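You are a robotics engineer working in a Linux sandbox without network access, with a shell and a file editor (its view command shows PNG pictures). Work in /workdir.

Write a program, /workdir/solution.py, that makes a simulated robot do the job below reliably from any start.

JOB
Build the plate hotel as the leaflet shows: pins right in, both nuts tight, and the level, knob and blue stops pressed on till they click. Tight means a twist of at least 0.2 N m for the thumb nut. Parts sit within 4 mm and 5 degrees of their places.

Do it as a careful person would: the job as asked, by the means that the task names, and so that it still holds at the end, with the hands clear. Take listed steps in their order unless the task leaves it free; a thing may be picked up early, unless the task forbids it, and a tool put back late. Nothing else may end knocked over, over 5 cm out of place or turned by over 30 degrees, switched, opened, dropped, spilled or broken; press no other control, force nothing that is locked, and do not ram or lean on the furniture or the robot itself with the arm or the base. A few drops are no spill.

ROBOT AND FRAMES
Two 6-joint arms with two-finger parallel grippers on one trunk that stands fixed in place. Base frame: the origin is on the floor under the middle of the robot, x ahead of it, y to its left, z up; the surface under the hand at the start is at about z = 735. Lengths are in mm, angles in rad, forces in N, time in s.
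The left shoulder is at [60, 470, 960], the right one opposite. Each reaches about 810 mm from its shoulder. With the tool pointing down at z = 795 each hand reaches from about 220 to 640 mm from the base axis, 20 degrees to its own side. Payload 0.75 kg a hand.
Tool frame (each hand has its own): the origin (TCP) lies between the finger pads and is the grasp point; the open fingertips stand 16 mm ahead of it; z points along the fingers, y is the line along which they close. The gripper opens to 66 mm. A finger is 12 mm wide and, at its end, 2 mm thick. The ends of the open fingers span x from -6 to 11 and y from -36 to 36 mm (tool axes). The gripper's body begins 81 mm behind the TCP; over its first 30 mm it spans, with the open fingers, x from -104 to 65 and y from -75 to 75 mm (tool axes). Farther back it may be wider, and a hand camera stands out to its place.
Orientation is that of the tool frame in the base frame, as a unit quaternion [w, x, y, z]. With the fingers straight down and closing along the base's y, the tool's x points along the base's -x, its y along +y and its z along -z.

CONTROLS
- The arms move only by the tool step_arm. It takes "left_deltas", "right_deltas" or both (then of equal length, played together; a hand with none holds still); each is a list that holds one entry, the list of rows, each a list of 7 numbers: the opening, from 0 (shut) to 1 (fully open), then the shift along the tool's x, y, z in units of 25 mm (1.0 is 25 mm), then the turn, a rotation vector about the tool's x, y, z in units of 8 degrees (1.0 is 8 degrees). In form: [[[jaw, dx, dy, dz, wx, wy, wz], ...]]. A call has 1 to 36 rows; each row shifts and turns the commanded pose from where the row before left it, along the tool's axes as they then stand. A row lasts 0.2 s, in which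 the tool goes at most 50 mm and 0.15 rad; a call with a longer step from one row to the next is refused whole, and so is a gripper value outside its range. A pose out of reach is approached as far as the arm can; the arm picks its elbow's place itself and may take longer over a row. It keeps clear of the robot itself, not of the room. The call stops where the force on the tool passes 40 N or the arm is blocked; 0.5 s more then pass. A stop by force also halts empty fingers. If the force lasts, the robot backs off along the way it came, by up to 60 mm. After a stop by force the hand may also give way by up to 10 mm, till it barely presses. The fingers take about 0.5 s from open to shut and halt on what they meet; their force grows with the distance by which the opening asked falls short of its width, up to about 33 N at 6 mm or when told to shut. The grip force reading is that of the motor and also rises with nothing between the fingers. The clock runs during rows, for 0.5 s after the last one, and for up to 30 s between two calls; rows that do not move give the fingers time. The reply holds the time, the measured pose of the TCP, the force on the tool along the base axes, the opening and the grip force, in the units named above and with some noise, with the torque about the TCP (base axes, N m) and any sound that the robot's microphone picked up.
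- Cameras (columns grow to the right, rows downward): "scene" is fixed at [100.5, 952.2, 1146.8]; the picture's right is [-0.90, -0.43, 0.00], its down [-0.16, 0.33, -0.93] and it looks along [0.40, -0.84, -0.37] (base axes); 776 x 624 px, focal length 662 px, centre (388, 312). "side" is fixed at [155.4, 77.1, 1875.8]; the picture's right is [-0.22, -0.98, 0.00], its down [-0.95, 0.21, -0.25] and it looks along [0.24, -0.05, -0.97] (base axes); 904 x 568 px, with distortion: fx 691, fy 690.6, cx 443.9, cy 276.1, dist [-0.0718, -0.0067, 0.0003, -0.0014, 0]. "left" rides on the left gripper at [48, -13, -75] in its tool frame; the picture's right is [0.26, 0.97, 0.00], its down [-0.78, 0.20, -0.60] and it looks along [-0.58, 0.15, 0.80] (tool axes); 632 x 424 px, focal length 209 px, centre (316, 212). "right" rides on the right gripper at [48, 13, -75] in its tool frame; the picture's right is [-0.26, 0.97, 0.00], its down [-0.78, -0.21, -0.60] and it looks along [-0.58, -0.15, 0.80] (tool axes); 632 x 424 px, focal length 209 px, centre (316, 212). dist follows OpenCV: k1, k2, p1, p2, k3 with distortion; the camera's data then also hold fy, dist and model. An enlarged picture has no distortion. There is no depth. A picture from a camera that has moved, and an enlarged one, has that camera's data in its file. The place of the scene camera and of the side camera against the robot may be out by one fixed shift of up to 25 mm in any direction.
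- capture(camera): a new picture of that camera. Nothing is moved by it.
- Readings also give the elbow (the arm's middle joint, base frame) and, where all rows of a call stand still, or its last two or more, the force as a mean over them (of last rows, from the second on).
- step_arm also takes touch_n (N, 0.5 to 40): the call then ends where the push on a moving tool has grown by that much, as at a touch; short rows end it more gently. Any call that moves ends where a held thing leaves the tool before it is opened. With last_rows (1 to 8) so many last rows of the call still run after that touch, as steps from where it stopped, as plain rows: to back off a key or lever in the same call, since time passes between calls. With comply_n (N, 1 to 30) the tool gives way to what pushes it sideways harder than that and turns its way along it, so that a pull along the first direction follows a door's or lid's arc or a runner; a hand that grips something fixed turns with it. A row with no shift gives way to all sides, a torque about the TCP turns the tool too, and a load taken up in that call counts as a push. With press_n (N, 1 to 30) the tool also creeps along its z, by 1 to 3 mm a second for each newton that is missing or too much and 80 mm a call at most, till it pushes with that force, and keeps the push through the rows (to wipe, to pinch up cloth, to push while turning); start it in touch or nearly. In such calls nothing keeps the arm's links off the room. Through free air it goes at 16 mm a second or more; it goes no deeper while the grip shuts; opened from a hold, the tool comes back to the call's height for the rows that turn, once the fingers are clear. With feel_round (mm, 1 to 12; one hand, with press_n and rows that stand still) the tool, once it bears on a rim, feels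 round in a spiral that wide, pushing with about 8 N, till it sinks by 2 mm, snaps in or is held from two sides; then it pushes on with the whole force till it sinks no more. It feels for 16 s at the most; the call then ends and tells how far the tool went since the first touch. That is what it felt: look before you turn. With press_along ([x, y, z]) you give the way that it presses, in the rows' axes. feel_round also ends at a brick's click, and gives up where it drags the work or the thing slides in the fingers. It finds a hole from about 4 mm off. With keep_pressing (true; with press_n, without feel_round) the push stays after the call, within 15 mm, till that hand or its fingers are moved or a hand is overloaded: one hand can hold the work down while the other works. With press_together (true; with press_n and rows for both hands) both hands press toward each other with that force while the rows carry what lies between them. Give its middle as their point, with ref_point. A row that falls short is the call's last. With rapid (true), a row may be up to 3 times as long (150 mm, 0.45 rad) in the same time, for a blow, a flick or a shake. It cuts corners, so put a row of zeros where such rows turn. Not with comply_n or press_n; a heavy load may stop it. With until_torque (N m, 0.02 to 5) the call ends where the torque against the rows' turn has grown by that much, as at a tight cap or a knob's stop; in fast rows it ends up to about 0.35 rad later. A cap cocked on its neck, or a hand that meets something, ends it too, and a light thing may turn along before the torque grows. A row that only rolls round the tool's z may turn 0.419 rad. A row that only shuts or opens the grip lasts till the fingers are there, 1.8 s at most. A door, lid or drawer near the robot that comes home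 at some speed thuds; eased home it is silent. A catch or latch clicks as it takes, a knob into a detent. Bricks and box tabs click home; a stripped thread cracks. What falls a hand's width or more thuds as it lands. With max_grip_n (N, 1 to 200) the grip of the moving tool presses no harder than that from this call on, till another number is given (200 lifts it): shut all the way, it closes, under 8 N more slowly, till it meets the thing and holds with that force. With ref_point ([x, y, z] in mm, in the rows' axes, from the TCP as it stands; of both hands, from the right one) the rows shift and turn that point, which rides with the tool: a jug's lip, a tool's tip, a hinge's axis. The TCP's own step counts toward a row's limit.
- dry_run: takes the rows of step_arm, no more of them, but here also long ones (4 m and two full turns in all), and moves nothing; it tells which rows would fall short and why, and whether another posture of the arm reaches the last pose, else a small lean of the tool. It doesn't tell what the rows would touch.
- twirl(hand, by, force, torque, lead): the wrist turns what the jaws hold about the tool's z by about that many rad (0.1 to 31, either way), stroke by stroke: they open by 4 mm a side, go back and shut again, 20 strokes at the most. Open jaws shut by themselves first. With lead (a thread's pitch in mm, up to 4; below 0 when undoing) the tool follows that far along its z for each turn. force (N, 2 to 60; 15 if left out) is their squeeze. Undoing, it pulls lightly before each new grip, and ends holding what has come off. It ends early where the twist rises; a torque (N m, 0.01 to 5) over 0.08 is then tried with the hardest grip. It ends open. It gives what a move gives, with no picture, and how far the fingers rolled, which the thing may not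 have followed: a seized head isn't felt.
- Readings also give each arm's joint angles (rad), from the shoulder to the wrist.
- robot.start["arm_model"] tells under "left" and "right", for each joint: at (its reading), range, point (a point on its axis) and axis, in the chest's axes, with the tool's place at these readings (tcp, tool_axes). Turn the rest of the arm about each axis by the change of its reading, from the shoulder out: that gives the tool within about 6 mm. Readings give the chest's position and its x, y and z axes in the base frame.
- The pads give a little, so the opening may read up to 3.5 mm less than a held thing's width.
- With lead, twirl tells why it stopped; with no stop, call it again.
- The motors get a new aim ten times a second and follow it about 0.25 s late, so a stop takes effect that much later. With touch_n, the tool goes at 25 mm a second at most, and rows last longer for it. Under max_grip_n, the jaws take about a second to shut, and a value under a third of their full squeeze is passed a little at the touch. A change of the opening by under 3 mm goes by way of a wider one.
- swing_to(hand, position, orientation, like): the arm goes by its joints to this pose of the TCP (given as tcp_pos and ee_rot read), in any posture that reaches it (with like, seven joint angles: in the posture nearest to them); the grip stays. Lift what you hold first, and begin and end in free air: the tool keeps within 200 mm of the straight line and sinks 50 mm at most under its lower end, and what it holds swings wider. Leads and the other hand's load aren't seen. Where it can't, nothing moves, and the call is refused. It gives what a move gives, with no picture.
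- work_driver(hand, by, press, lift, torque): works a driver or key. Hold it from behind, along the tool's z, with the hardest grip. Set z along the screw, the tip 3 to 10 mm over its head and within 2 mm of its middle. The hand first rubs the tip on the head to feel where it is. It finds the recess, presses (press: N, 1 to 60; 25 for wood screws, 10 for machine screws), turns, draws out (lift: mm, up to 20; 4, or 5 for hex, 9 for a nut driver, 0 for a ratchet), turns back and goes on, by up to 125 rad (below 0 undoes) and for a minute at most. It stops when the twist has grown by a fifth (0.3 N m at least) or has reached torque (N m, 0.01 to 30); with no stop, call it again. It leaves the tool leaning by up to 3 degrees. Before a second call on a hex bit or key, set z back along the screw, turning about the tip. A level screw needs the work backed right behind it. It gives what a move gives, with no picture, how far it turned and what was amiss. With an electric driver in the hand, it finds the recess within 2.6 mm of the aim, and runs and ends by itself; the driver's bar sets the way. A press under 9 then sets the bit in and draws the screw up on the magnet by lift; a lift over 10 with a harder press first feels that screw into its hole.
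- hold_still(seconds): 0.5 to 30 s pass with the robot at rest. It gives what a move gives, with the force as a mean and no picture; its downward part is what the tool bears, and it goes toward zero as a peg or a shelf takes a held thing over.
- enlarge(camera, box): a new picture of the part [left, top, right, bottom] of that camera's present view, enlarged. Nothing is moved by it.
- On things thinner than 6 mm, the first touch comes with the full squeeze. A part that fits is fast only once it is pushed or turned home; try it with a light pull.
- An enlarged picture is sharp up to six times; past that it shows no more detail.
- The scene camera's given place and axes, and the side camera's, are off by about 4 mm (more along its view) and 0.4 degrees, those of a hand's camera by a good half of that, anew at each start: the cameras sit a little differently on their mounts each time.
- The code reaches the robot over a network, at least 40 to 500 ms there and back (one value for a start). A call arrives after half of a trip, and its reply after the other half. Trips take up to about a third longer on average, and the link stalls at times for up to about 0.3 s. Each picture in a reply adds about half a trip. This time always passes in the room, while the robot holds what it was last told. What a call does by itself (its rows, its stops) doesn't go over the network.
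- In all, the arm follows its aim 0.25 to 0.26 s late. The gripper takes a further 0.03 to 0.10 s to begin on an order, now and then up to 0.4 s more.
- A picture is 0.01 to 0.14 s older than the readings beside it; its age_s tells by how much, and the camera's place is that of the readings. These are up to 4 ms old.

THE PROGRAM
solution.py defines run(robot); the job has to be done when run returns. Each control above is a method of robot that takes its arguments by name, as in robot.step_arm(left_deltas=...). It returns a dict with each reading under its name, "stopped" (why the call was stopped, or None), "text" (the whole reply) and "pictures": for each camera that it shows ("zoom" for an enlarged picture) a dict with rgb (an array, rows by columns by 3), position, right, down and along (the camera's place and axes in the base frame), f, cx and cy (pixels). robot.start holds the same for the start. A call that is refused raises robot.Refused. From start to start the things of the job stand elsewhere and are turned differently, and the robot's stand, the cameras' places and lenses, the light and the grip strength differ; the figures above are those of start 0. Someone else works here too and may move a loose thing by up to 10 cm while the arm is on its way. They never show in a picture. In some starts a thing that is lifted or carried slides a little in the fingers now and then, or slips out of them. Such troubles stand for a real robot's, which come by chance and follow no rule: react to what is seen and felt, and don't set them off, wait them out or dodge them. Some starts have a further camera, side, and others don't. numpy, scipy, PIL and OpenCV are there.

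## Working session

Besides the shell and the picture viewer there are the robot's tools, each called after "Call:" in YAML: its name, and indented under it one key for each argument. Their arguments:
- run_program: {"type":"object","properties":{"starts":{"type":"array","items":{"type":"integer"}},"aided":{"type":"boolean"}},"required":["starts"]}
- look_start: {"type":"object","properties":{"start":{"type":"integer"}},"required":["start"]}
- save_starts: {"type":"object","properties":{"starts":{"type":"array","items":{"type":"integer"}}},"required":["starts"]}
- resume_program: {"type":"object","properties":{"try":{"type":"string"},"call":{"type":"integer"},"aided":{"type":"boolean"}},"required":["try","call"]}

Start 0 reads:
clock: 0.0
left_tcp_pos: [319.5, 150.5, 1060.5]
left_ee_rot: [-0.004, 0.002, 1.0, 0.005]
left_force: [-0.5, 0.6, 0.3]
left_moment: [0.0, 0.04, 0.04]
left_grip_width: 66.2
left_finger_force: 0.1
left_joint angles: [0.888, 0.188, 0.0, 1.326, 0.002, 1.641, 0.883]
left_elbow: [136.0, 379.8, 1242.7]
right_tcp_pos: [327.0, -132.0, 1052.0]
right_ee_rot: [-0.005, -0.002, 1.0, -0.006]
right_force: [-0.2, 0.8, 0.5]
right_moment: [-0.02, 0.0, -0.03]
right_grip_width: 66.1
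right_finger_force: 0.1
right_joint angles: [0.902, 0.26, 0.0, 1.255, 0.0, 1.644, 0.897]
right_elbow: [141.6, -363.0, 1237.6]
chest position: [0.0, 0.1, 960.2]
chest axes: [[1.0, -0.0002, 0.0], [0.0002, 1.0, 0.0], [0.0, 0.0, 1.0]]
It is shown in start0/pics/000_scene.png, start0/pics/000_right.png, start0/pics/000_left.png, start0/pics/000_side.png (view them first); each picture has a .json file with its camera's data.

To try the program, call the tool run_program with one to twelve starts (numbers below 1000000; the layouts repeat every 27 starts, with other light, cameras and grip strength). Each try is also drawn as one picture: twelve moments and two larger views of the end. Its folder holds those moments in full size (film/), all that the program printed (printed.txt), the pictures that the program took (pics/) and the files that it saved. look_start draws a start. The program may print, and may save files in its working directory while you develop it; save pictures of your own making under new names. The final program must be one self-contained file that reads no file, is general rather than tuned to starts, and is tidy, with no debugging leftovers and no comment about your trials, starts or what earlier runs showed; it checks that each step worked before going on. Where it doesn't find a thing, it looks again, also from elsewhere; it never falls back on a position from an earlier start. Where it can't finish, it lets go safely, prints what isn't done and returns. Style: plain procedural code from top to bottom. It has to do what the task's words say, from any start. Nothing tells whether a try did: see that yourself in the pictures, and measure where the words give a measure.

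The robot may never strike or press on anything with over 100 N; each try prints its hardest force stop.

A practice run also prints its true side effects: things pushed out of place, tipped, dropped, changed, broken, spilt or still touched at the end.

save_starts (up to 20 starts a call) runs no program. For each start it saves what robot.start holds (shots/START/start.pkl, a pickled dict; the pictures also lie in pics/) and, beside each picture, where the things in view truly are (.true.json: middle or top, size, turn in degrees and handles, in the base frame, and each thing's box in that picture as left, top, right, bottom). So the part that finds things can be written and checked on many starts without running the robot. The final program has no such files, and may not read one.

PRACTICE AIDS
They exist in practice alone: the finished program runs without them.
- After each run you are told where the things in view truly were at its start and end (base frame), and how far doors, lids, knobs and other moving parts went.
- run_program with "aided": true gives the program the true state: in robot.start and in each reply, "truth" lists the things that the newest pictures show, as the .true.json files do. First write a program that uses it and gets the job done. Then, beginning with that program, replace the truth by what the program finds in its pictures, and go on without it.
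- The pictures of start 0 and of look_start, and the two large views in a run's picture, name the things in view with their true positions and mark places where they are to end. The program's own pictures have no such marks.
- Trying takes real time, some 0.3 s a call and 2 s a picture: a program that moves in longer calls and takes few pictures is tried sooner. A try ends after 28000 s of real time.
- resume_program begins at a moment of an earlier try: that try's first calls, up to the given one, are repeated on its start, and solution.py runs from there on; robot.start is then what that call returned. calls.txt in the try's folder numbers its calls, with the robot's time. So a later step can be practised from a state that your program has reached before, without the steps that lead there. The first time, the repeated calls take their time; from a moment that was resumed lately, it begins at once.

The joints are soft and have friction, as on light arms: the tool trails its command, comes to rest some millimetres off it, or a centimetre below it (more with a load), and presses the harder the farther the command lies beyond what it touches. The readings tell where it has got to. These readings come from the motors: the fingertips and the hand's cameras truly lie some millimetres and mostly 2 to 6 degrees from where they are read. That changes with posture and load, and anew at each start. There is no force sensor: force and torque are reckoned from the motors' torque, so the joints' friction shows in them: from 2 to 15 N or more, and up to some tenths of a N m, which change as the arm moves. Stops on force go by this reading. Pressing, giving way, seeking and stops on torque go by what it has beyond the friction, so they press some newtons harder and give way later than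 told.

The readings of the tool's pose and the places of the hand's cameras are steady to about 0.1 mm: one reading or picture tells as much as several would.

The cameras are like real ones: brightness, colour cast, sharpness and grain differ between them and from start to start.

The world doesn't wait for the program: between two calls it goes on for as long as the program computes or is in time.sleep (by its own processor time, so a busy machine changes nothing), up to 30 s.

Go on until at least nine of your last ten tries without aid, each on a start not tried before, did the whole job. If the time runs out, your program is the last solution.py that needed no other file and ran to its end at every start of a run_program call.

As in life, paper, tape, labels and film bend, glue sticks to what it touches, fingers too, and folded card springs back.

```bash
cd /workdir; ls -laR . | head -50; cat start0/pics/*.json | head -150; nproc; free -g; python3 -V
```

```text
.:
total 16
drwxr-xr-x  4 agent agent 4096 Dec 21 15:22 .
drwxr-xr-x 22 root  root  4096 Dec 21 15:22 ..
drwxr-xr-x  2 agent agent 4096 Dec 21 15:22 pics
drwxr-xr-x  3 agent agent 4096 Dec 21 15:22 start0

./pics:
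total 8
drwxr-xr-x 2 agent agent 4096 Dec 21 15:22 .
drwxr-xr-x 4 agent agent 4096 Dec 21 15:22 ..

./start0:
total 12
drwxr-xr-x 3 agent agent 4096 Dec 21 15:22 .
drwxr-xr-x 4 agent agent 4096 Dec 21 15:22 ..
drwxr-xr-x 2 agent agent 4096 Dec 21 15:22 pics

./start0/pics:
total 1968
drwxr-xr-x 2 agent agent   4096 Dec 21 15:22 .
drwxr-xr-x 3 agent agent   4096 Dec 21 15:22 ..
-rw-r--r-- 1 agent agent    192 Jan  1  1970 000_left.json
-rw-r--r-- 1 agent agent 368514 Jan  1  1970 000_left.png
-rw-r--r-- 1 agent agent    198 Jan  1  1970 000_right.json
-rw-r--r-- 1 agent agent 345998 Jan  1  1970 000_right.png
-rw-r--r-- 1 agent agent    197 Jan  1  1970 000_scene.json
-rw-r--r-- 1 agent agent 643616 Jan  1  1970 000_scene.png
-rw-r--r-- 1 agent agent    276 Jan  1  1970 000_side.json
-rw-r--r-- 1 agent agent 624506 Jan  1  1970 000_side.png
{"position": [272.7, 137.3, 1135.2], "right": [-0.2526, 0.9675, 0.0135], "down": [0.7819, 0.1959, 0.5919], "along": [0.5699, 0.16, -0.806], "f": 209.3, "cx": 316.0, "cy": 212.0, "age_s": 0.03}{"position": [279.9, -119.2, 1127.2], "right": [0.2521, 0.9676, -0.0141], "down": [0.7821, -0.1951, 0.5918], "along": [0.5698, -0.1602, -0.806], "f": 209.3, "cx": 316.0, "cy": 212.0, "age_s": 0.038}{"position": [100.5, 952.2, 1146.8], "right": [-0.9008, -0.4343, 0.0], "down": [-0.1609, 0.3337, -0.9289], "along": [0.4034, -0.8367, -0.3704], "f": 662.3, "cx": 388.0, "cy": 312.0, "age_s": 0.107}{"position": [155.4, 77.1, 1875.8], "right": [-0.2164, -0.9763, 0.0], "down": [-0.9464, 0.2098, -0.2456], "along": [0.2398, -0.0531, -0.9694], "f": 691.0, "cx": 443.9, "cy": 276.1, "fy": 690.6, "dist": [-0.0718, -0.0067, 0.0003, -0.0014, 0], "model": "radial", "age_s": 0.063}2
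               total        used        free      shared  buff/cache   available
Mem:               3           0           3           0           0           3
Swap:              0           0           0
Python 3.13.15
```

View /workdir/start0/pics/000_scene.png

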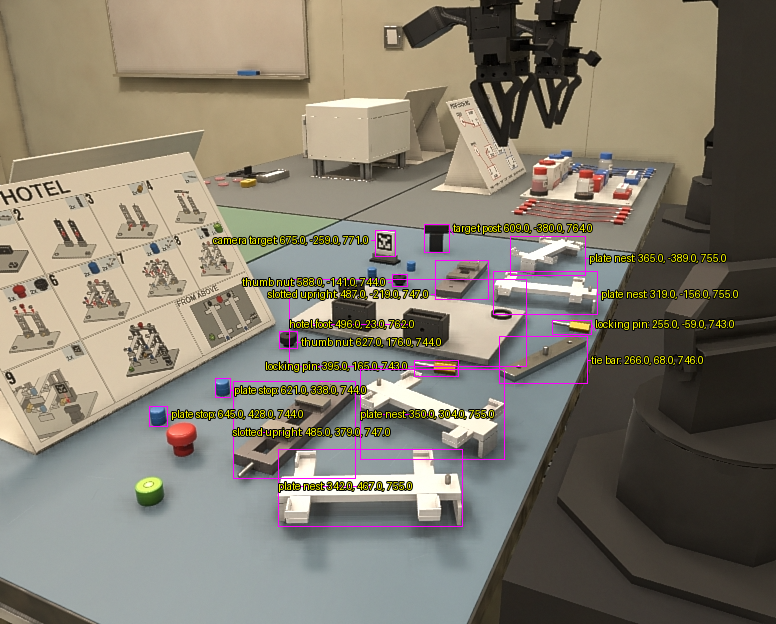

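View /workdir/start0/pics/000_side.png

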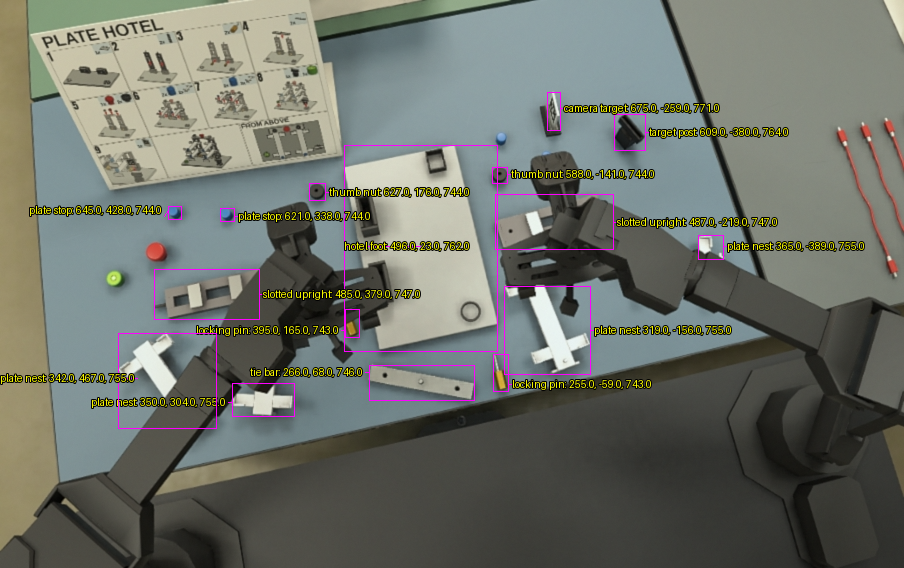

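View /workdir/start0/pics/000_left.png

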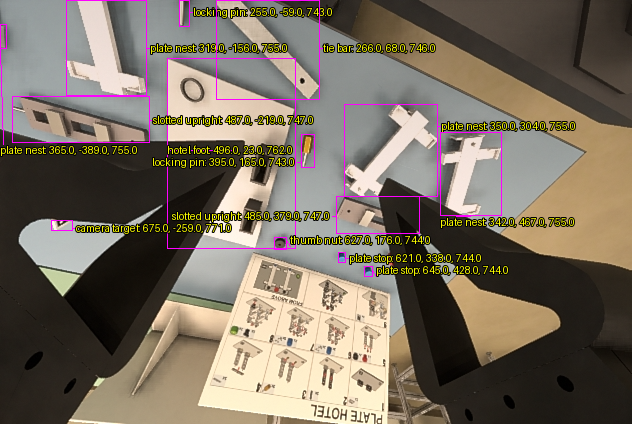

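View /workdir/start0/pics/000_right.png

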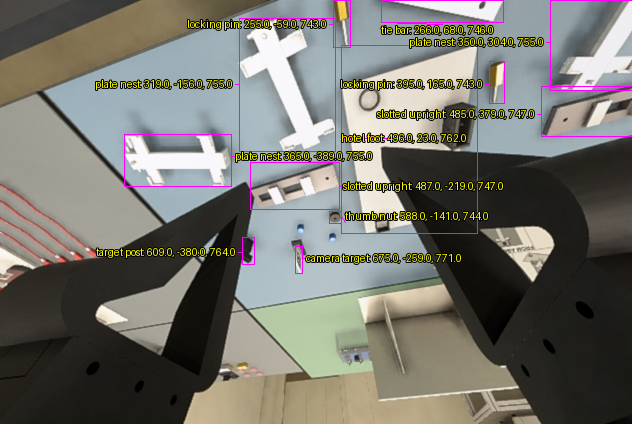

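```bash
cd /workdir; cat > solution.py <<'E'
import numpy as np, pickle
from PIL import Image
def run(robot):
    s=robot.start
    print({k:v for k,v in s.items() if k not in('pictures','truth')})
    print(s.get('truth'))
    print(dir(robot))
    n=0
    for cam,box in [('side',[20,0,350,200]),('side',[30,20,190,120]),('side',[160,0,320,100]),('side',[50,80,210,180]),('side',[190,60,350,160]),('side',[70,120,230,200]),('scene',[0,140,280,460]),('scene',[0,180,130,300]),('scene',[110,160,240,290]),('scene',[0,260,140,380]),('scene',[130,220,270,350]),('scene',[0,340,130,460]),('scene',[100,290,200,400]),('scene',[170,270,280,360])]:
        r=robot.enlarge(camera=cam,box=box)
        p=r['pictures']['zoom']
        print({k:v for k,v in p.items() if k!='rgb'},p['rgb'].shape, r['text'])
E
```

```text
(no output)
```

Call:
run_program:
  starts: [0]
  aided: true

```text
start 0: the program ran to its end; ended at 3 s after 14 calls; force stops 0; side effects: none; picture: runs/001_start0/film.png
truly, at the start (base frame, mm): hotel foot middle [496.0, 23.0, 762.0], turned 0.0 degrees; slotted upright middle [485.0, 379.0, 747.0], turned 0.0 degrees; locking pin middle [395.0, 165.0, 743.0], turned -81.0 degrees; plate nest middle [350.0, 304.0, 755.0], turned 75.0 degrees; plate nest middle [342.0, 467.0, 755.0], turned -63.0 degrees; slotted upright middle [487.0, -219.0, 747.0], turned -177.0 degrees; locking pin middle [255.0, -59.0, 743.0], turned -90.0 degrees; plate nest middle [319.0, -156.0, 755.0], turned -83.0 degrees; plate nest middle [365.0, -389.0, 755.0], turned -15.0 degrees; tie bar middle [266.0, 68.0, 746.0], turned -113.0 degrees; target post middle [609.0, -380.0, 764.0], turned -157.0 degrees; camera target middle [675.0, -259.0, 771.0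], turned -3.0 degrees; thumb nut middle [627.0, 176.0, 744.0], turned 24.0 degrees; plate stop middle [621.0, 338.0, 744.0], turned -179.0 degrees; plate stop middle [645.0, 428.0, 744.0], turned -71.0 degrees; thumb nut middle [588.0, -141.0, 744.0], turned 70.0 degrees
truly, at the end (base frame, mm): hotel foot middle [496.0, 23.0, 762.0], turned 0.0 degrees; slotted upright middle [485.0, 379.0, 747.0], turned 0.0 degrees; locking pin middle [395.0, 165.0, 743.0], turned -81.0 degrees; plate nest middle [350.0, 304.0, 755.0], turned 75.0 degrees; plate nest middle [342.0, 467.0, 755.0], turned -63.0 degrees; slotted upright middle [487.0, -219.0, 747.0], turned -177.0 degrees; locking pin middle [255.0, -59.0, 743.0], turned -90.0 degrees; plate nest middle [319.0, -156.0, 755.0], turned -83.0 degrees; plate nest middle [365.0, -389.0, 755.0], turned -15.0 degrees; tie bar middle [266.0, 68.0, 746.0], turned -113.0 degrees; target post middle [609.0, -380.0, 764.0], turned -157.0 degrees; camera target middle [675.0, -259.0, 771.0], turned -3.0 degrees; thumb nut middle [627.0, 176.0, 744.0], turned 24.0 degrees; plate stop middle [621.0, 338.0, 744.0], turned -179.0 degrees; plate stop middle [645.0, 428.0, 744.0], turned -71.0 degrees; thumb nut middle [588.0, -141.0, 744.0], turned 70.0 degrees
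.0531, -0.9694]), 'f': 3718.1, 'cx': 2062.5, 'cy': 923.1, 'age_s': 0.095} (571, 904, 3) 5.38 times; it has an f, cx and cy of its own
{'position': array([ 100.5,  952.2, 1146.8]), 'right': array([-0.9008, -0.4343,  0.    ]), 'down': array([-0.1609,  0.3337, -0.9289]), 'along': array([ 0.4034, -0.8367, -0.3704]), 'f': 1291.4, 'cx': 756.6, 'cy': 335.4, 'age_s': 0.091} (624, 776, 3) 1.95 times; it has an f, cx and cy of its own
{'position': array([ 100.5,  952.2, 1146.8]), 'right': array([-0.9008, -0.4343,  0.    ]), 'down': array([-0.1609,  0.3337, -0.9289]), 'along': array([ 0.4034, -0.8367, -0.3704]), 'f': 3443.7, 'cx': 2017.6, 'cy': 686.4, 'age_s': 0.111} (624, 776, 3) 5.20 times; it has an f, cx and cy of its own
{'position': array([ 100.5,  952.2, 1146.8]), 'right': array([-0.9008, -0.4343,  0.    ]), 'down': array([-0.1609,  0.3337, -0.9289]), 'along': array([ 0.4034, -0.8367, -0.3704]), 'f': 3178.8, 'cx': 1410.4, 'cy': 729.6, 'age_s': 0.11} (624, 776, 3) 4.80 times; it has an f, cx and cy of its own
{'position': array([ 100.5,  952.2, 1146.8]), 'right': array([-0.9008, -0.4343,  0.    ]), 'down': array([-0.1609,  0.3337, -0.9289]), 'along': array([ 0.4034, -0.8367, -0.3704]), 'f': 3443.7, 'cx': 2017.6, 'cy': 270.4, 'age_s': 0.082} (624, 776, 3) 5.20 times; it has an f, cx and cy of its own
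{'position': array([ 100.5,  952.2, 1146.8]), 'right': array([-0.9008, -0.4343,  0.    ]), 'down': array([-0.1609,  0.3337, -0.9289]), 'along': array([ 0.4034, -0.8367, -0.3704]), 'f': 3178.8, 'cx': 1290.4, 'cy': 441.6, 'age_s': 0.081} (624, 776, 3) 4.80 times; it has an f, cx and cy of its own
{'position': array([ 100.5,  952.2, 1146.8]), 'right': array([-0.9008, -0.4343,  0.    ]), 'down': array([-0.1609,  0.3337, -0.9289]), 'along': array([ 0.4034, -0.8367, -0.3704]), 'f': 3443.7, 'cx': 2017.6, 'cy': -145.6, 'age_s': 0.101} (624, 776, 3) 5.20 times; it has an f, cx and cy of its own
{'position': array([ 100.5,  952.2, 1146.8]), 'right': array([-0.9008, -0.4343,  0.    ]), 'down': array([-0.1609,  0.3337, -0.9289]), 'along': array([ 0.4034, -0.8367, -0.3704]), 'f': 3756.8, 'cx': 1738.1, 'cy': 124.8, 'age_s': 0.11} (624, 776, 3) 5.67 times; it has an f, cx and cy of its own
{'position': array([ 100.5,  952.2, 1146.8]), 'right': array([-0.9008, -0.4343,  0.    ]), 'down': array([-0.1609,  0.3337, -0.9289]), 'along': array([ 0.4034, -0.8367, -0.3704]), 'f': 4591.6, 'cx': 1518.1, 'cy': 291.2, 'age_s': 0.099} (624, 776, 3) 6.93 times; it has an f, cx and cy of its own
```

Call:
save_starts:
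  starts: [0,1,2,3,4,5,6,7,8,9,10,11,12,13,14,15,16,17,18,19]

```text
shots/0: start.pkl, pics/000_scene.true.json, pics/000_right.true.json, pics/000_left.true.json, pics/000_side.true.json
start 1: the simulator could not run this start; take another
shots/2: start.pkl, pics/000_scene.true.json, pics/000_right.true.json, pics/000_left.true.json, pics/000_side.true.json
shots/3: start.pkl, pics/000_scene.true.json, pics/000_right.true.json, pics/000_left.true.json, pics/000_side.true.json
shots/4: start.pkl, pics/000_scene.true.json, pics/000_right.true.json, pics/000_left.true.json, pics/000_side.true.json
shots/5: start.pkl, pics/000_scene.true.json, pics/000_right.true.json, pics/000_left.true.json, pics/000_side.true.json
shots/6: start.pkl, pics/000_scene.true.json, pics/000_right.true.json, pics/000_left.true.json, pics/000_side.true.json
shots/7: start.pkl, pics/000_scene.true.json, pics/000_right.true.json, pics/000_left.true.json, pics/000_side.true.json
shots/8: start.pkl, pics/000_scene.true.json, pics/000_right.true.json, pics/000_left.true.json, pics/000_side.true.json
shots/9: start.pkl, pics/000_scene.true.json, pics/000_right.true.json, pics/000_left.true.json, pics/000_side.true.json
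shots/10: start.pkl, pics/000_scene.true.json, pics/000_right.true.json, pics/000_left.true.json, pics/000_side.true.json
shots/11: start.pkl, pics/000_scene.true.json, pics/000_right.true.json, pics/000_left.true.json, pics/000_side.true.json
shots/12: start.pkl, pics/000_scene.true.json, pics/000_right.true.json, pics/000_left.true.json, pics/000_side.true.json
shots/13: start.pkl, pics/000_scene.true.json, pics/000_right.true.json, pics/000_left.true.json, pics/000_side.true.json
shots/14: start.pkl, pics/000_scene.true.json, pics/000_right.true.json, pics/000_left.true.json, pics/000_side.true.json
shots/15: start.pkl, pics/000_scene.true.json, pics/000_right.true.json, pics/000_left.true.json, pics/000_side.true.json
shots/16: start.pkl, pics/000_scene.true.json, pics/000_right.true.json, pics/000_left.true.json, pics/000_side.true.json
shots/17: start.pkl, pics/000_scene.true.json, pics/000_right.true.json, pics/000_left.true.json, pics/000_side.true.json
shots/18: start.pkl, pics/000_scene.true.json, pics/000_right.true.json, pics/000_left.true.json, pics/000_side.true.json
shots/19: start.pkl, pics/000_scene.true.json, pics/000_right.true.json, pics/000_left.true.json, pics/000_side.true.json
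```

```bash
cd /workdir; ls -R runs | head -60; head -c 9000 runs/001_start0/printed.txt; echo; cat shots/0/pics/000_side.true.json
```

```text
runs:
001_start0

runs/001_start0:
calls.txt
film
film.png
pics
printed.txt
solution.py

runs/001_start0/film:
00_0s.png
01_0s.png
02_0s.png
03_0s.png
04_0s.png
05_0s.png
06_3s.png
07_3s.png
08_3s.png
09_3s.png
10_3s.png
11_3s.png

runs/001_start0/pics:
000_left.json
000_left.png
000_right.json
000_right.png
000_scene.json
000_scene.png
000_side.json
000_side.png
001_zoom.json
001_zoom.png
002_zoom.json
002_zoom.png
003_zoom.json
003_zoom.png
004_zoom.json
004_zoom.png
005_zoom.json
005_zoom.png
006_zoom.json
006_zoom.png
007_zoom.json
007_zoom.png
008_zoom.json
008_zoom.png
009_zoom.json
009_zoom.png
010_zoom.json
010_zoom.png
011_zoom.json
011_zoom.png
012_zoom.json
012_zoom.png
013_zoom.json
013_zoom.png
{'stopped': None, 'text': 'clock: 0.0\nleft_tcp_pos: [319.5, 150.5, 1060.5]\nleft_ee_rot: [-0.004, 0.002, 1.0, 0.005]\nleft_force: [-0.5, 0.6, 0.3]\nleft_moment: [0.0, 0.04, 0.04]\nleft_grip_width: 66.2\nleft_finger_force: 0.1\nleft_joint angles: [0.888, 0.188, 0.0, 1.326, 0.002, 1.641, 0.883]\nleft_elbow: [136.0, 379.8, 1242.7]\nright_tcp_pos: [327.0, -132.0, 1052.0]\nright_ee_rot: [-0.005, -0.002, 1.0, -0.006]\nright_force: [-0.2, 0.8, 0.5]\nright_moment: [-0.02, 0.0, -0.03]\nright_grip_width: 66.1\nright_finger_force: 0.1\nright_joint angles: [0.902, 0.26, 0.0, 1.255, 0.0, 1.644, 0.897]\nright_elbow: [141.6, -363.0, 1237.6]\nchest position: [0.0, 0.1, 960.2]\nchest axes: [[1.0, -0.0002, 0.0], [0.0002, 1.0, 0.0], [0.0, 0.0, 1.0]]', 'clock': 0.0, 'left_tcp_pos': [319.5, 150.5, 1060.5], 'left_ee_rot': [-0.004, 0.002, 1.0, 0.005], 'left_force': [-0.5, 0.6, 0.3], 'left_moment': [0.0, 0.04, 0.04], 'left_grip_width': 66.2, 'left_finger_force':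 0.1, 'left_joint angles': [0.888, 0.188, 0.0, 1.326, 0.002, 1.641, 0.883], 'left_elbow': [136.0, 379.8, 1242.7], 'right_tcp_pos': [327.0, -132.0, 1052.0], 'right_ee_rot': [-0.005, -0.002, 1.0, -0.006], 'right_force': [-0.2, 0.8, 0.5], 'right_moment': [-0.02, 0.0, -0.03], 'right_grip_width': 66.1, 'right_finger_force': 0.1, 'right_joint angles': [0.902, 0.26, 0.0, 1.255, 0.0, 1.644, 0.897], 'right_elbow': [141.6, -363.0, 1237.6], 'chest position': [0.0, 0.1, 960.2], 'chest axes': [[1.0, -0.0002, 0.0], [0.0002, 1.0, 0.0], [0.0, 0.0, 1.0]], 'arm_model': {'left': {'at': [0.88802, 0.18919, 0.0, 1.32645, 0.00105, 1.64061, 0.88366], 'range': [[-3.05433, 3.05433], [-1.81514, 1.22173], [0.0, 0.0], [0.03491, 3.10669], [-3.05433, 3.05433], [-1.8326, 2.19911], [-3.05433, 3.05433]], 'point': [[60.0, 470.0, -48.0], [60.0, 470.0, 0.0], [60.0, 470.0, 0.0], [132.5, 380.8, 283.4], [258.5, 225.9, 294.5], [321.5, 148.4, 300.0], [320.4, 149.5, 195.2]], 'axis': [[0.0, 0.0, -1.0], [0.7759, 0.6309, 0.0], [0.0, 0.0, 0.0], [0.7759, 0.6309, 0.0], [-0.6299, 0.7747, -0.0551], [0.7759, 0.6309, -0.0011], [0.0101, -0.0107, 0.9999]], 'slides': [False, False, False, False, False, False, False], 'tcp': [319.5, 150.6, 100.3], 'tool_axes': [[-1.0, 0.0037, 0.0093], [0.0038, 0.9999, 0.0106], [-0.0093, 0.0107, -0.9999]]}, 'right': {'at': [0.90216, 0.25918, 0.0, 1.25437, 0.00035, 1.64462, 0.8978], 'range': [[-3.05433, 3.05433], [-1.81514, 1.22173], [0.0, 0.0], [0.03491, 3.10669], [-3.05433, 3.05433], [-1.8326, 2.19911], [-3.05433, 3.05433]], 'point': [[60.0, -470.0, -48.1], [60.0, -470.0, 0.0], [60.0, -470.0, 0.0], [143.4, -364.5, 274.7], [267.2, -207.8, 286.2], [329.1, -129.5, 291.9], [328.0, -130.8, 187.2]], 'axis': [[0.0, 0.0, 1.0], [-0.7846, 0.62, 0.0], [0.0, 0.0, 0.0], [-0.7846, 0.62, 0.0], [0.619, 0.7833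, 0.0572], [-0.7846, 0.62, 0.0003], [-0.0105, -0.0127, -0.9999]], 'slides': [False, False, False, False, False, False, False], 'tcp': [327.0, -132.0, 92.2], 'tool_axes': [[-0.9999, -0.0034, 0.0097], [-0.0035, 0.9999, -0.0127], [-0.0097, -0.0127, -0.9999]]}}}
[{'name': 'hotel foot', 'centre': [496.0, 23.0, 762.0], 'size': [330.0, 200.0, 54.0], 'yaw': 0.0, 'tilt': 0, 'foot_top_z': [735.0, 789.0]}, {'name': 'slotted upright', 'centre': [485.0, 379.0, 747.0], 'size': [50.0, 23.0, 208.0], 'yaw': 0.0, 'tilt': 90, 'foot_top_z': [735.0, 758.0]}, {'name': 'locking pin', 'centre': [395.0, 165.0, 743.0], 'size': [18.0, 16.0, 59.0], 'yaw': -81.0, 'tilt': 90, 'foot_top_z': [735.0, 751.0]}, {'name': 'plate nest', 'centre': [350.0, 304.0, 755.0], 'size': [94.0, 171.0, 40.0], 'yaw': 75.0, 'tilt': 0, 'foot_top_z': [735.0, 775.0]}, {'name': 'plate nest', 'centre': [342.0, 467.0, 755.0], 'size': [94.0, 171.0, 40.0], 'yaw': -63.0, 'tilt': 0, 'foot_top_z': [735.0, 775.0]}, {'name': 'slotted upright', 'centre': [487.0, -219.0, 747.0], 'size': [50.0, 23.0, 208.0], 'yaw': -177.0, 'tilt': 90, 'foot_top_z': [735.0, 758.0]}, {'name': 'locking pin', 'centre': [255.0, -59.0, 743.0], 'size': [18.0, 16.0, 59.0], 'yaw': -90.0, 'tilt': 90, 'foot_top_z': [735.0, 751.0]}, {'name': 'plate nest', 'centre': [319.0, -156.0, 755.0], 'size': [94.0, 171.0, 40.0], 'yaw': -83.0, 'tilt': 0, 'foot_top_z': [735.0, 775.0]}, {'name': 'plate nest', 'centre': [365.0, -389.0, 755.0], 'size': [94.0, 171.0, 40.0], 'yaw': -15.0, 'tilt': 0, 'foot_top_z': [735.0, 775.0]}, {'name': 'tie bar', 'centre': [266.0, 68.0, 746.0], 'size': [170.0, 26.0, 22.0], 'yaw': -113.0, 'tilt': 0, 'foot_top_z': [735.0, 757.0]}, {'name': 'target post', 'centre': [609.0, -380.0, 764.0], 'size': [53.0, 24.0, 58.0], 'yaw': -157.0, 'tilt': 0, 'foot_top_z':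 [735.0, 793.0]}, {'name': 'camera target', 'centre': [675.0, -259.0, 771.0], 'size': [46.0, 4.0, 60.0], 'yaw': -3.0, 'tilt': 0, 'foot_top_z': [741.0, 801.0]}, {'name': 'thumb nut', 'centre': [627.0, 176.0, 744.0], 'size': [26.0, 26.0, 18.0], 'yaw': 24.0, 'tilt': 0, 'foot_top_z': [735.0, 753.0]}, {'name': 'plate stop', 'centre': [621.0, 338.0, 744.0], 'size': [18.0, 18.0, 18.0], 'yaw': -179.0, 'tilt': 0, 'foot_top_z': [735.0, 753.0]}, {'name': 'plate stop', 'centre': [645.0, 428.0, 744.0], 'size': [18.0, 18.0, 18.0], 'yaw': -71.0, 'tilt': 0, 'foot_top_z': [735.0, 753.0]}, {'name': 'thumb nut', 'centre': [588.0, -141.0, 744.0], 'size': [26.0, 26.0, 18.0], 'yaw': 70.0, 'tilt': 0, 'foot_top_z': [735.0, 753.0]}]
['Refused', '__class__', '__delattr__', '__dict__', '__dir__', '__doc__', '__eq__', '__firstlineno__', '__format__', '__ge__', '__getattr__', '__getattribute__', '__getstate__', '__gt__', '__hash__', '__init__', '__init_subclass__', '__le__', '__lt__', '__module__', '__ne__', '__new__', '__reduce__', '__reduce_ex__', '__repr__', '__setattr__', '__sizeof__', '__static_attributes__', '__str__', '__subclasshook__', '__weakref__', '_answer', '_n', 'start']
{'position': array([ 155.4,   77.1, 1875.8]), 'right': array([-0.2164, -0.9763,  0.    ]), 'down': array([-0.9464,  0.2098, -0.2456]), 'along': array([ 0.2398, -0.0531, -0.9694]), 'f': 1793.9, 'cx': 1147.9, 'cy': 759.0, 'age_s': 0.063} (571, 904, 3) 2.60 times; it has an f, cx and cy of its own
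{'position': array([ 155.4,   77.1, 1875.8]), 'right': array([-0.2164, -0.9763,  0.    ]), 'down': array([-0.9464,  0.2098, -0.2456]), 'along': array([ 0.2398, -0.0531, -0.9694]), 'f': 3610.6, 'cx': 2247.3, 'cy': 1395.6, 'age_s': 0.072} (571, 904, 3) 5.23 times; it has an f, cx and cy of its own
{'position': array([ 155.4,   77.1, 1875.8]), 'right': array([-0.2164, -0.9763,  0.    ]), 'down': array([-0.9464,  0.2098, -0.2456]), 'along': array([ 0.2398, -0.0531, -0.9694]), 'f': 3721.6, 'cx': 1570.4, 'cy': 1526.0, 'age_s': 0.081} (571, 904, 3) 5.39 times; it has an f, cx and cy of its own
{'position': array([ 155.4,   77.1, 1875.8]), 'right': array([-0.2164, -0.9763,  0.    ]), 'down': array([-0.9464,  0.2098, -0.2456]), 'along': array([ 0.2398, -0.0531, -0.9694]), 'f': 3672.1, 'cx': 2157.3, 'cy': 1081.3, 'age_s': 0.08} (571, 904, 3) 5.31 times; it has an f, cx and cy of its own
{'position': array([ 155.4,   77.1, 1875.8]), 'right': array([-0.2164, -0.9763,  0.    ]), 'down': array([-0.9464,  0.2098, -0.2456]), 'along': array([ 0.2398, -0.0531, -0.9694]), 'f': 3813.2, 'cx': 1423.6, 'cy': 1213.8, 'age_s': 0.076} (571, 904, 3) 5.52 times; it has an f, cx and cy of its own
{'position': array([ 155.4,   77.1, 1875.8]), 'right': array([-0.2164, -0.9763,  0.    ]), 'down': array([-0.9464,  0.2098, -0.2456]), 'along': array([ 0.2398, -0.0531, -0.9694]), 'f': 3718.1, 'cx': 2062.5, 'cy': 923.1, 'age_s': 0.095} (571, 904, 3) 5.38 times; it has an f, cx and cy of its own
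{'position': array([ 100.5,  952.2, 1146.8]), 'right': array([-0.9008, -0.4343,  0.    ]), 'down': array([-0.1609,  0.3337, -0.9289]), 'along': array([ 0.4034, -0.8367, -0.3704]), 'f': 1291.4, 'cx': 756.6, 'cy': 335.4, 'age_s': 0.091} (624, 776, 3) 1.95 times; it has an f, cx and cy of its own
{'position': array([ 100.5,  952.2, 1146.8]), 'right': array([-0.9008, -0.4343,  0.    ]), 'down': array([-0.1609,  0.3337, -0.9289]), 'along': array([ 0.4034, -0.8367, -0.3704]), 'f': 3443.7, 'cx': 2017.6, 'cy': 686.4, 'age_s': 0.111} (624, 776, 3) 5.20 times; it has an f, cx and cy of its own
{'position': array([ 100.5,  952.2, 1146.8]), 'right': array([-0.9008, -0.4343,  0.    ]), 'down': array([-0.1609,  0.3337, -0.9289]), 'along': array([ 0.4034, -0.8367, -0.3704]), 'f': 3178.8, 'cx': 1410.4, 'cy': 729.6, 'age_s': 0.11} (624, 776, 3) 4.80 times; it has an f, cx and cy of its own
{'position': array([ 100.5,  952.2, 1146.8]), 'right': array([-0.9008, -0.4343,  0.    ]), 'down': array([-0.1609,  0.3337, -0.9289]), 'along': array([ 0.4034, -0.8367, -0.3704]), 'f': 3443.7, 'cx': 2017.6, 'cy': 270.4, 'age_s': 0.082} (624, 776, 3) 5.20 times; it has an f, cx and cy of its own
{'position': array([ 100.5,  952.2, 1146.8]), 'right': array([-0.9008, -0.4343,  0.    ]), 'down': array([-0.1609,  0.3337, -0.9289]), 'along': array([ 0.4034, -0.8367, -0.3704]), 'f': 3178.8, 'cx': 1290.4, 'cy': 441.6, 'age_s': 0.081} (624, 776, 3) 4.80 times; it has an f, cx and cy of its own
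{'positio
{"time_s": 0.0, "things": [{"name": "hotel foot", "centre": [496.0, 23.0, 762.0], "size": [330.0, 200.0, 54.0], "yaw": 0.0, "tilt": 0, "foot_top_z": [735.0, 789.0], "box": [344, 145, 497, 351]}, {"name": "slotted upright", "centre": [485.0, 379.0, 747.0], "size": [50.0, 23.0, 208.0], "yaw": 0.0, "tilt": 90, "foot_top_z": [735.0, 758.0], "box": [154, 269, 259, 319]}, {"name": "locking pin", "centre": [395.0, 165.0, 743.0], "size": [18.0, 16.0, 59.0], "yaw": -81.0, "tilt": 90, "foot_top_z": [735.0, 751.0], "box": [345, 309, 359, 337]}, {"name": "plate nest", "centre": [350.0, 304.0, 755.0], "size": [94.0, 171.0, 40.0], "yaw": 75.0, "tilt": 0, "foot_top_z": [735.0, 775.0], "box": [232, 383, 294, 416]}, {"name": "plate nest", "centre": [342.0, 467.0, 755.0], "size": [94.0, 171.0, 40.0], "yaw": -63.0, "tilt": 0, "foot_top_z": [735.0, 775.0], "box": [118, 333, 216, 428]}, {"name": "slotted upright", "centre": [487.0, -219.0, 747.0], "size": [50.0, 23.0, 208.0], "yaw": -177.0, "tilt": 90, "foot_top_z": [735.0, 758.0], "box": [495, 194, 613, 249]}, {"name": "locking pin", "centre": [255.0, -59.0, 743.0], "size": [18.0, 16.0, 59.0], "yaw": -90.0, "tilt": 90, "foot_top_z": [735.0, 751.0], "box": [493, 354, 508, 391]}, {"name": "plate nest", "centre": [319.0, -156.0, 755.0], "size": [94.0, 171.0, 40.0], "yaw": -83.0, "tilt": 0, "foot_top_z": [735.0, 775.0], "box": [504, 286, 590, 374]}, {"name": "plate nest", "centre": [365.0, -389.0, 755.0], "size": [94.0, 171.0, 40.0], "yaw": -15.0, "tilt": 0, "foot_top_z": [735.0, 775.0], "box": [698, 235, 723, 259]}, {"name": "tie bar", "centre": [266.0, 68.0, 746.0], "size": [170.0, 26.0, 22.0], "yaw": -113.0, "tilt": 0, "foot_top_z": [735.0, 757.0], "box": [369, 365, 474, 400]}, {"name": "target post", "centre": [609.0, -380.0, 764.0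], "size": [53.0, 24.0, 58.0], "yaw": -157.0, "tilt": 0, "foot_top_z": [735.0, 793.0], "box": [614, 114, 645, 150]}, {"name": "camera target", "centre": [675.0, -259.0, 771.0], "size": [46.0, 4.0, 60.0], "yaw": -3.0, "tilt": 0, "foot_top_z": [741.0, 801.0], "box": [547, 92, 560, 130]}, {"name": "thumb nut", "centre": [627.0, 176.0, 744.0], "size": [26.0, 26.0, 18.0], "yaw": 24.0, "tilt": 0, "foot_top_z": [735.0, 753.0], "box": [309, 183, 325, 200]}, {"name": "plate stop", "centre": [621.0, 338.0, 744.0], "size": [18.0, 18.0, 18.0], "yaw": -179.0, "tilt": 0, "foot_top_z": [735.0, 753.0], "box": [220, 208, 234, 221]}, {"name": "plate stop", "centre": [645.0, 428.0, 744.0], "size": [18.0, 18.0, 18.0], "yaw": -71.0, "tilt": 0, "foot_top_z": [735.0, 753.0], "box": [168, 206, 181, 219]}, {"name": "thumb nut", "centre": [588.0, -141.0, 744.0], "size": [26.0, 26.0, 18.0], "yaw": 70.0, "tilt": 0, "foot_top_z": [735.0, 753.0], "box": [492, 167, 507, 183]}]}
```

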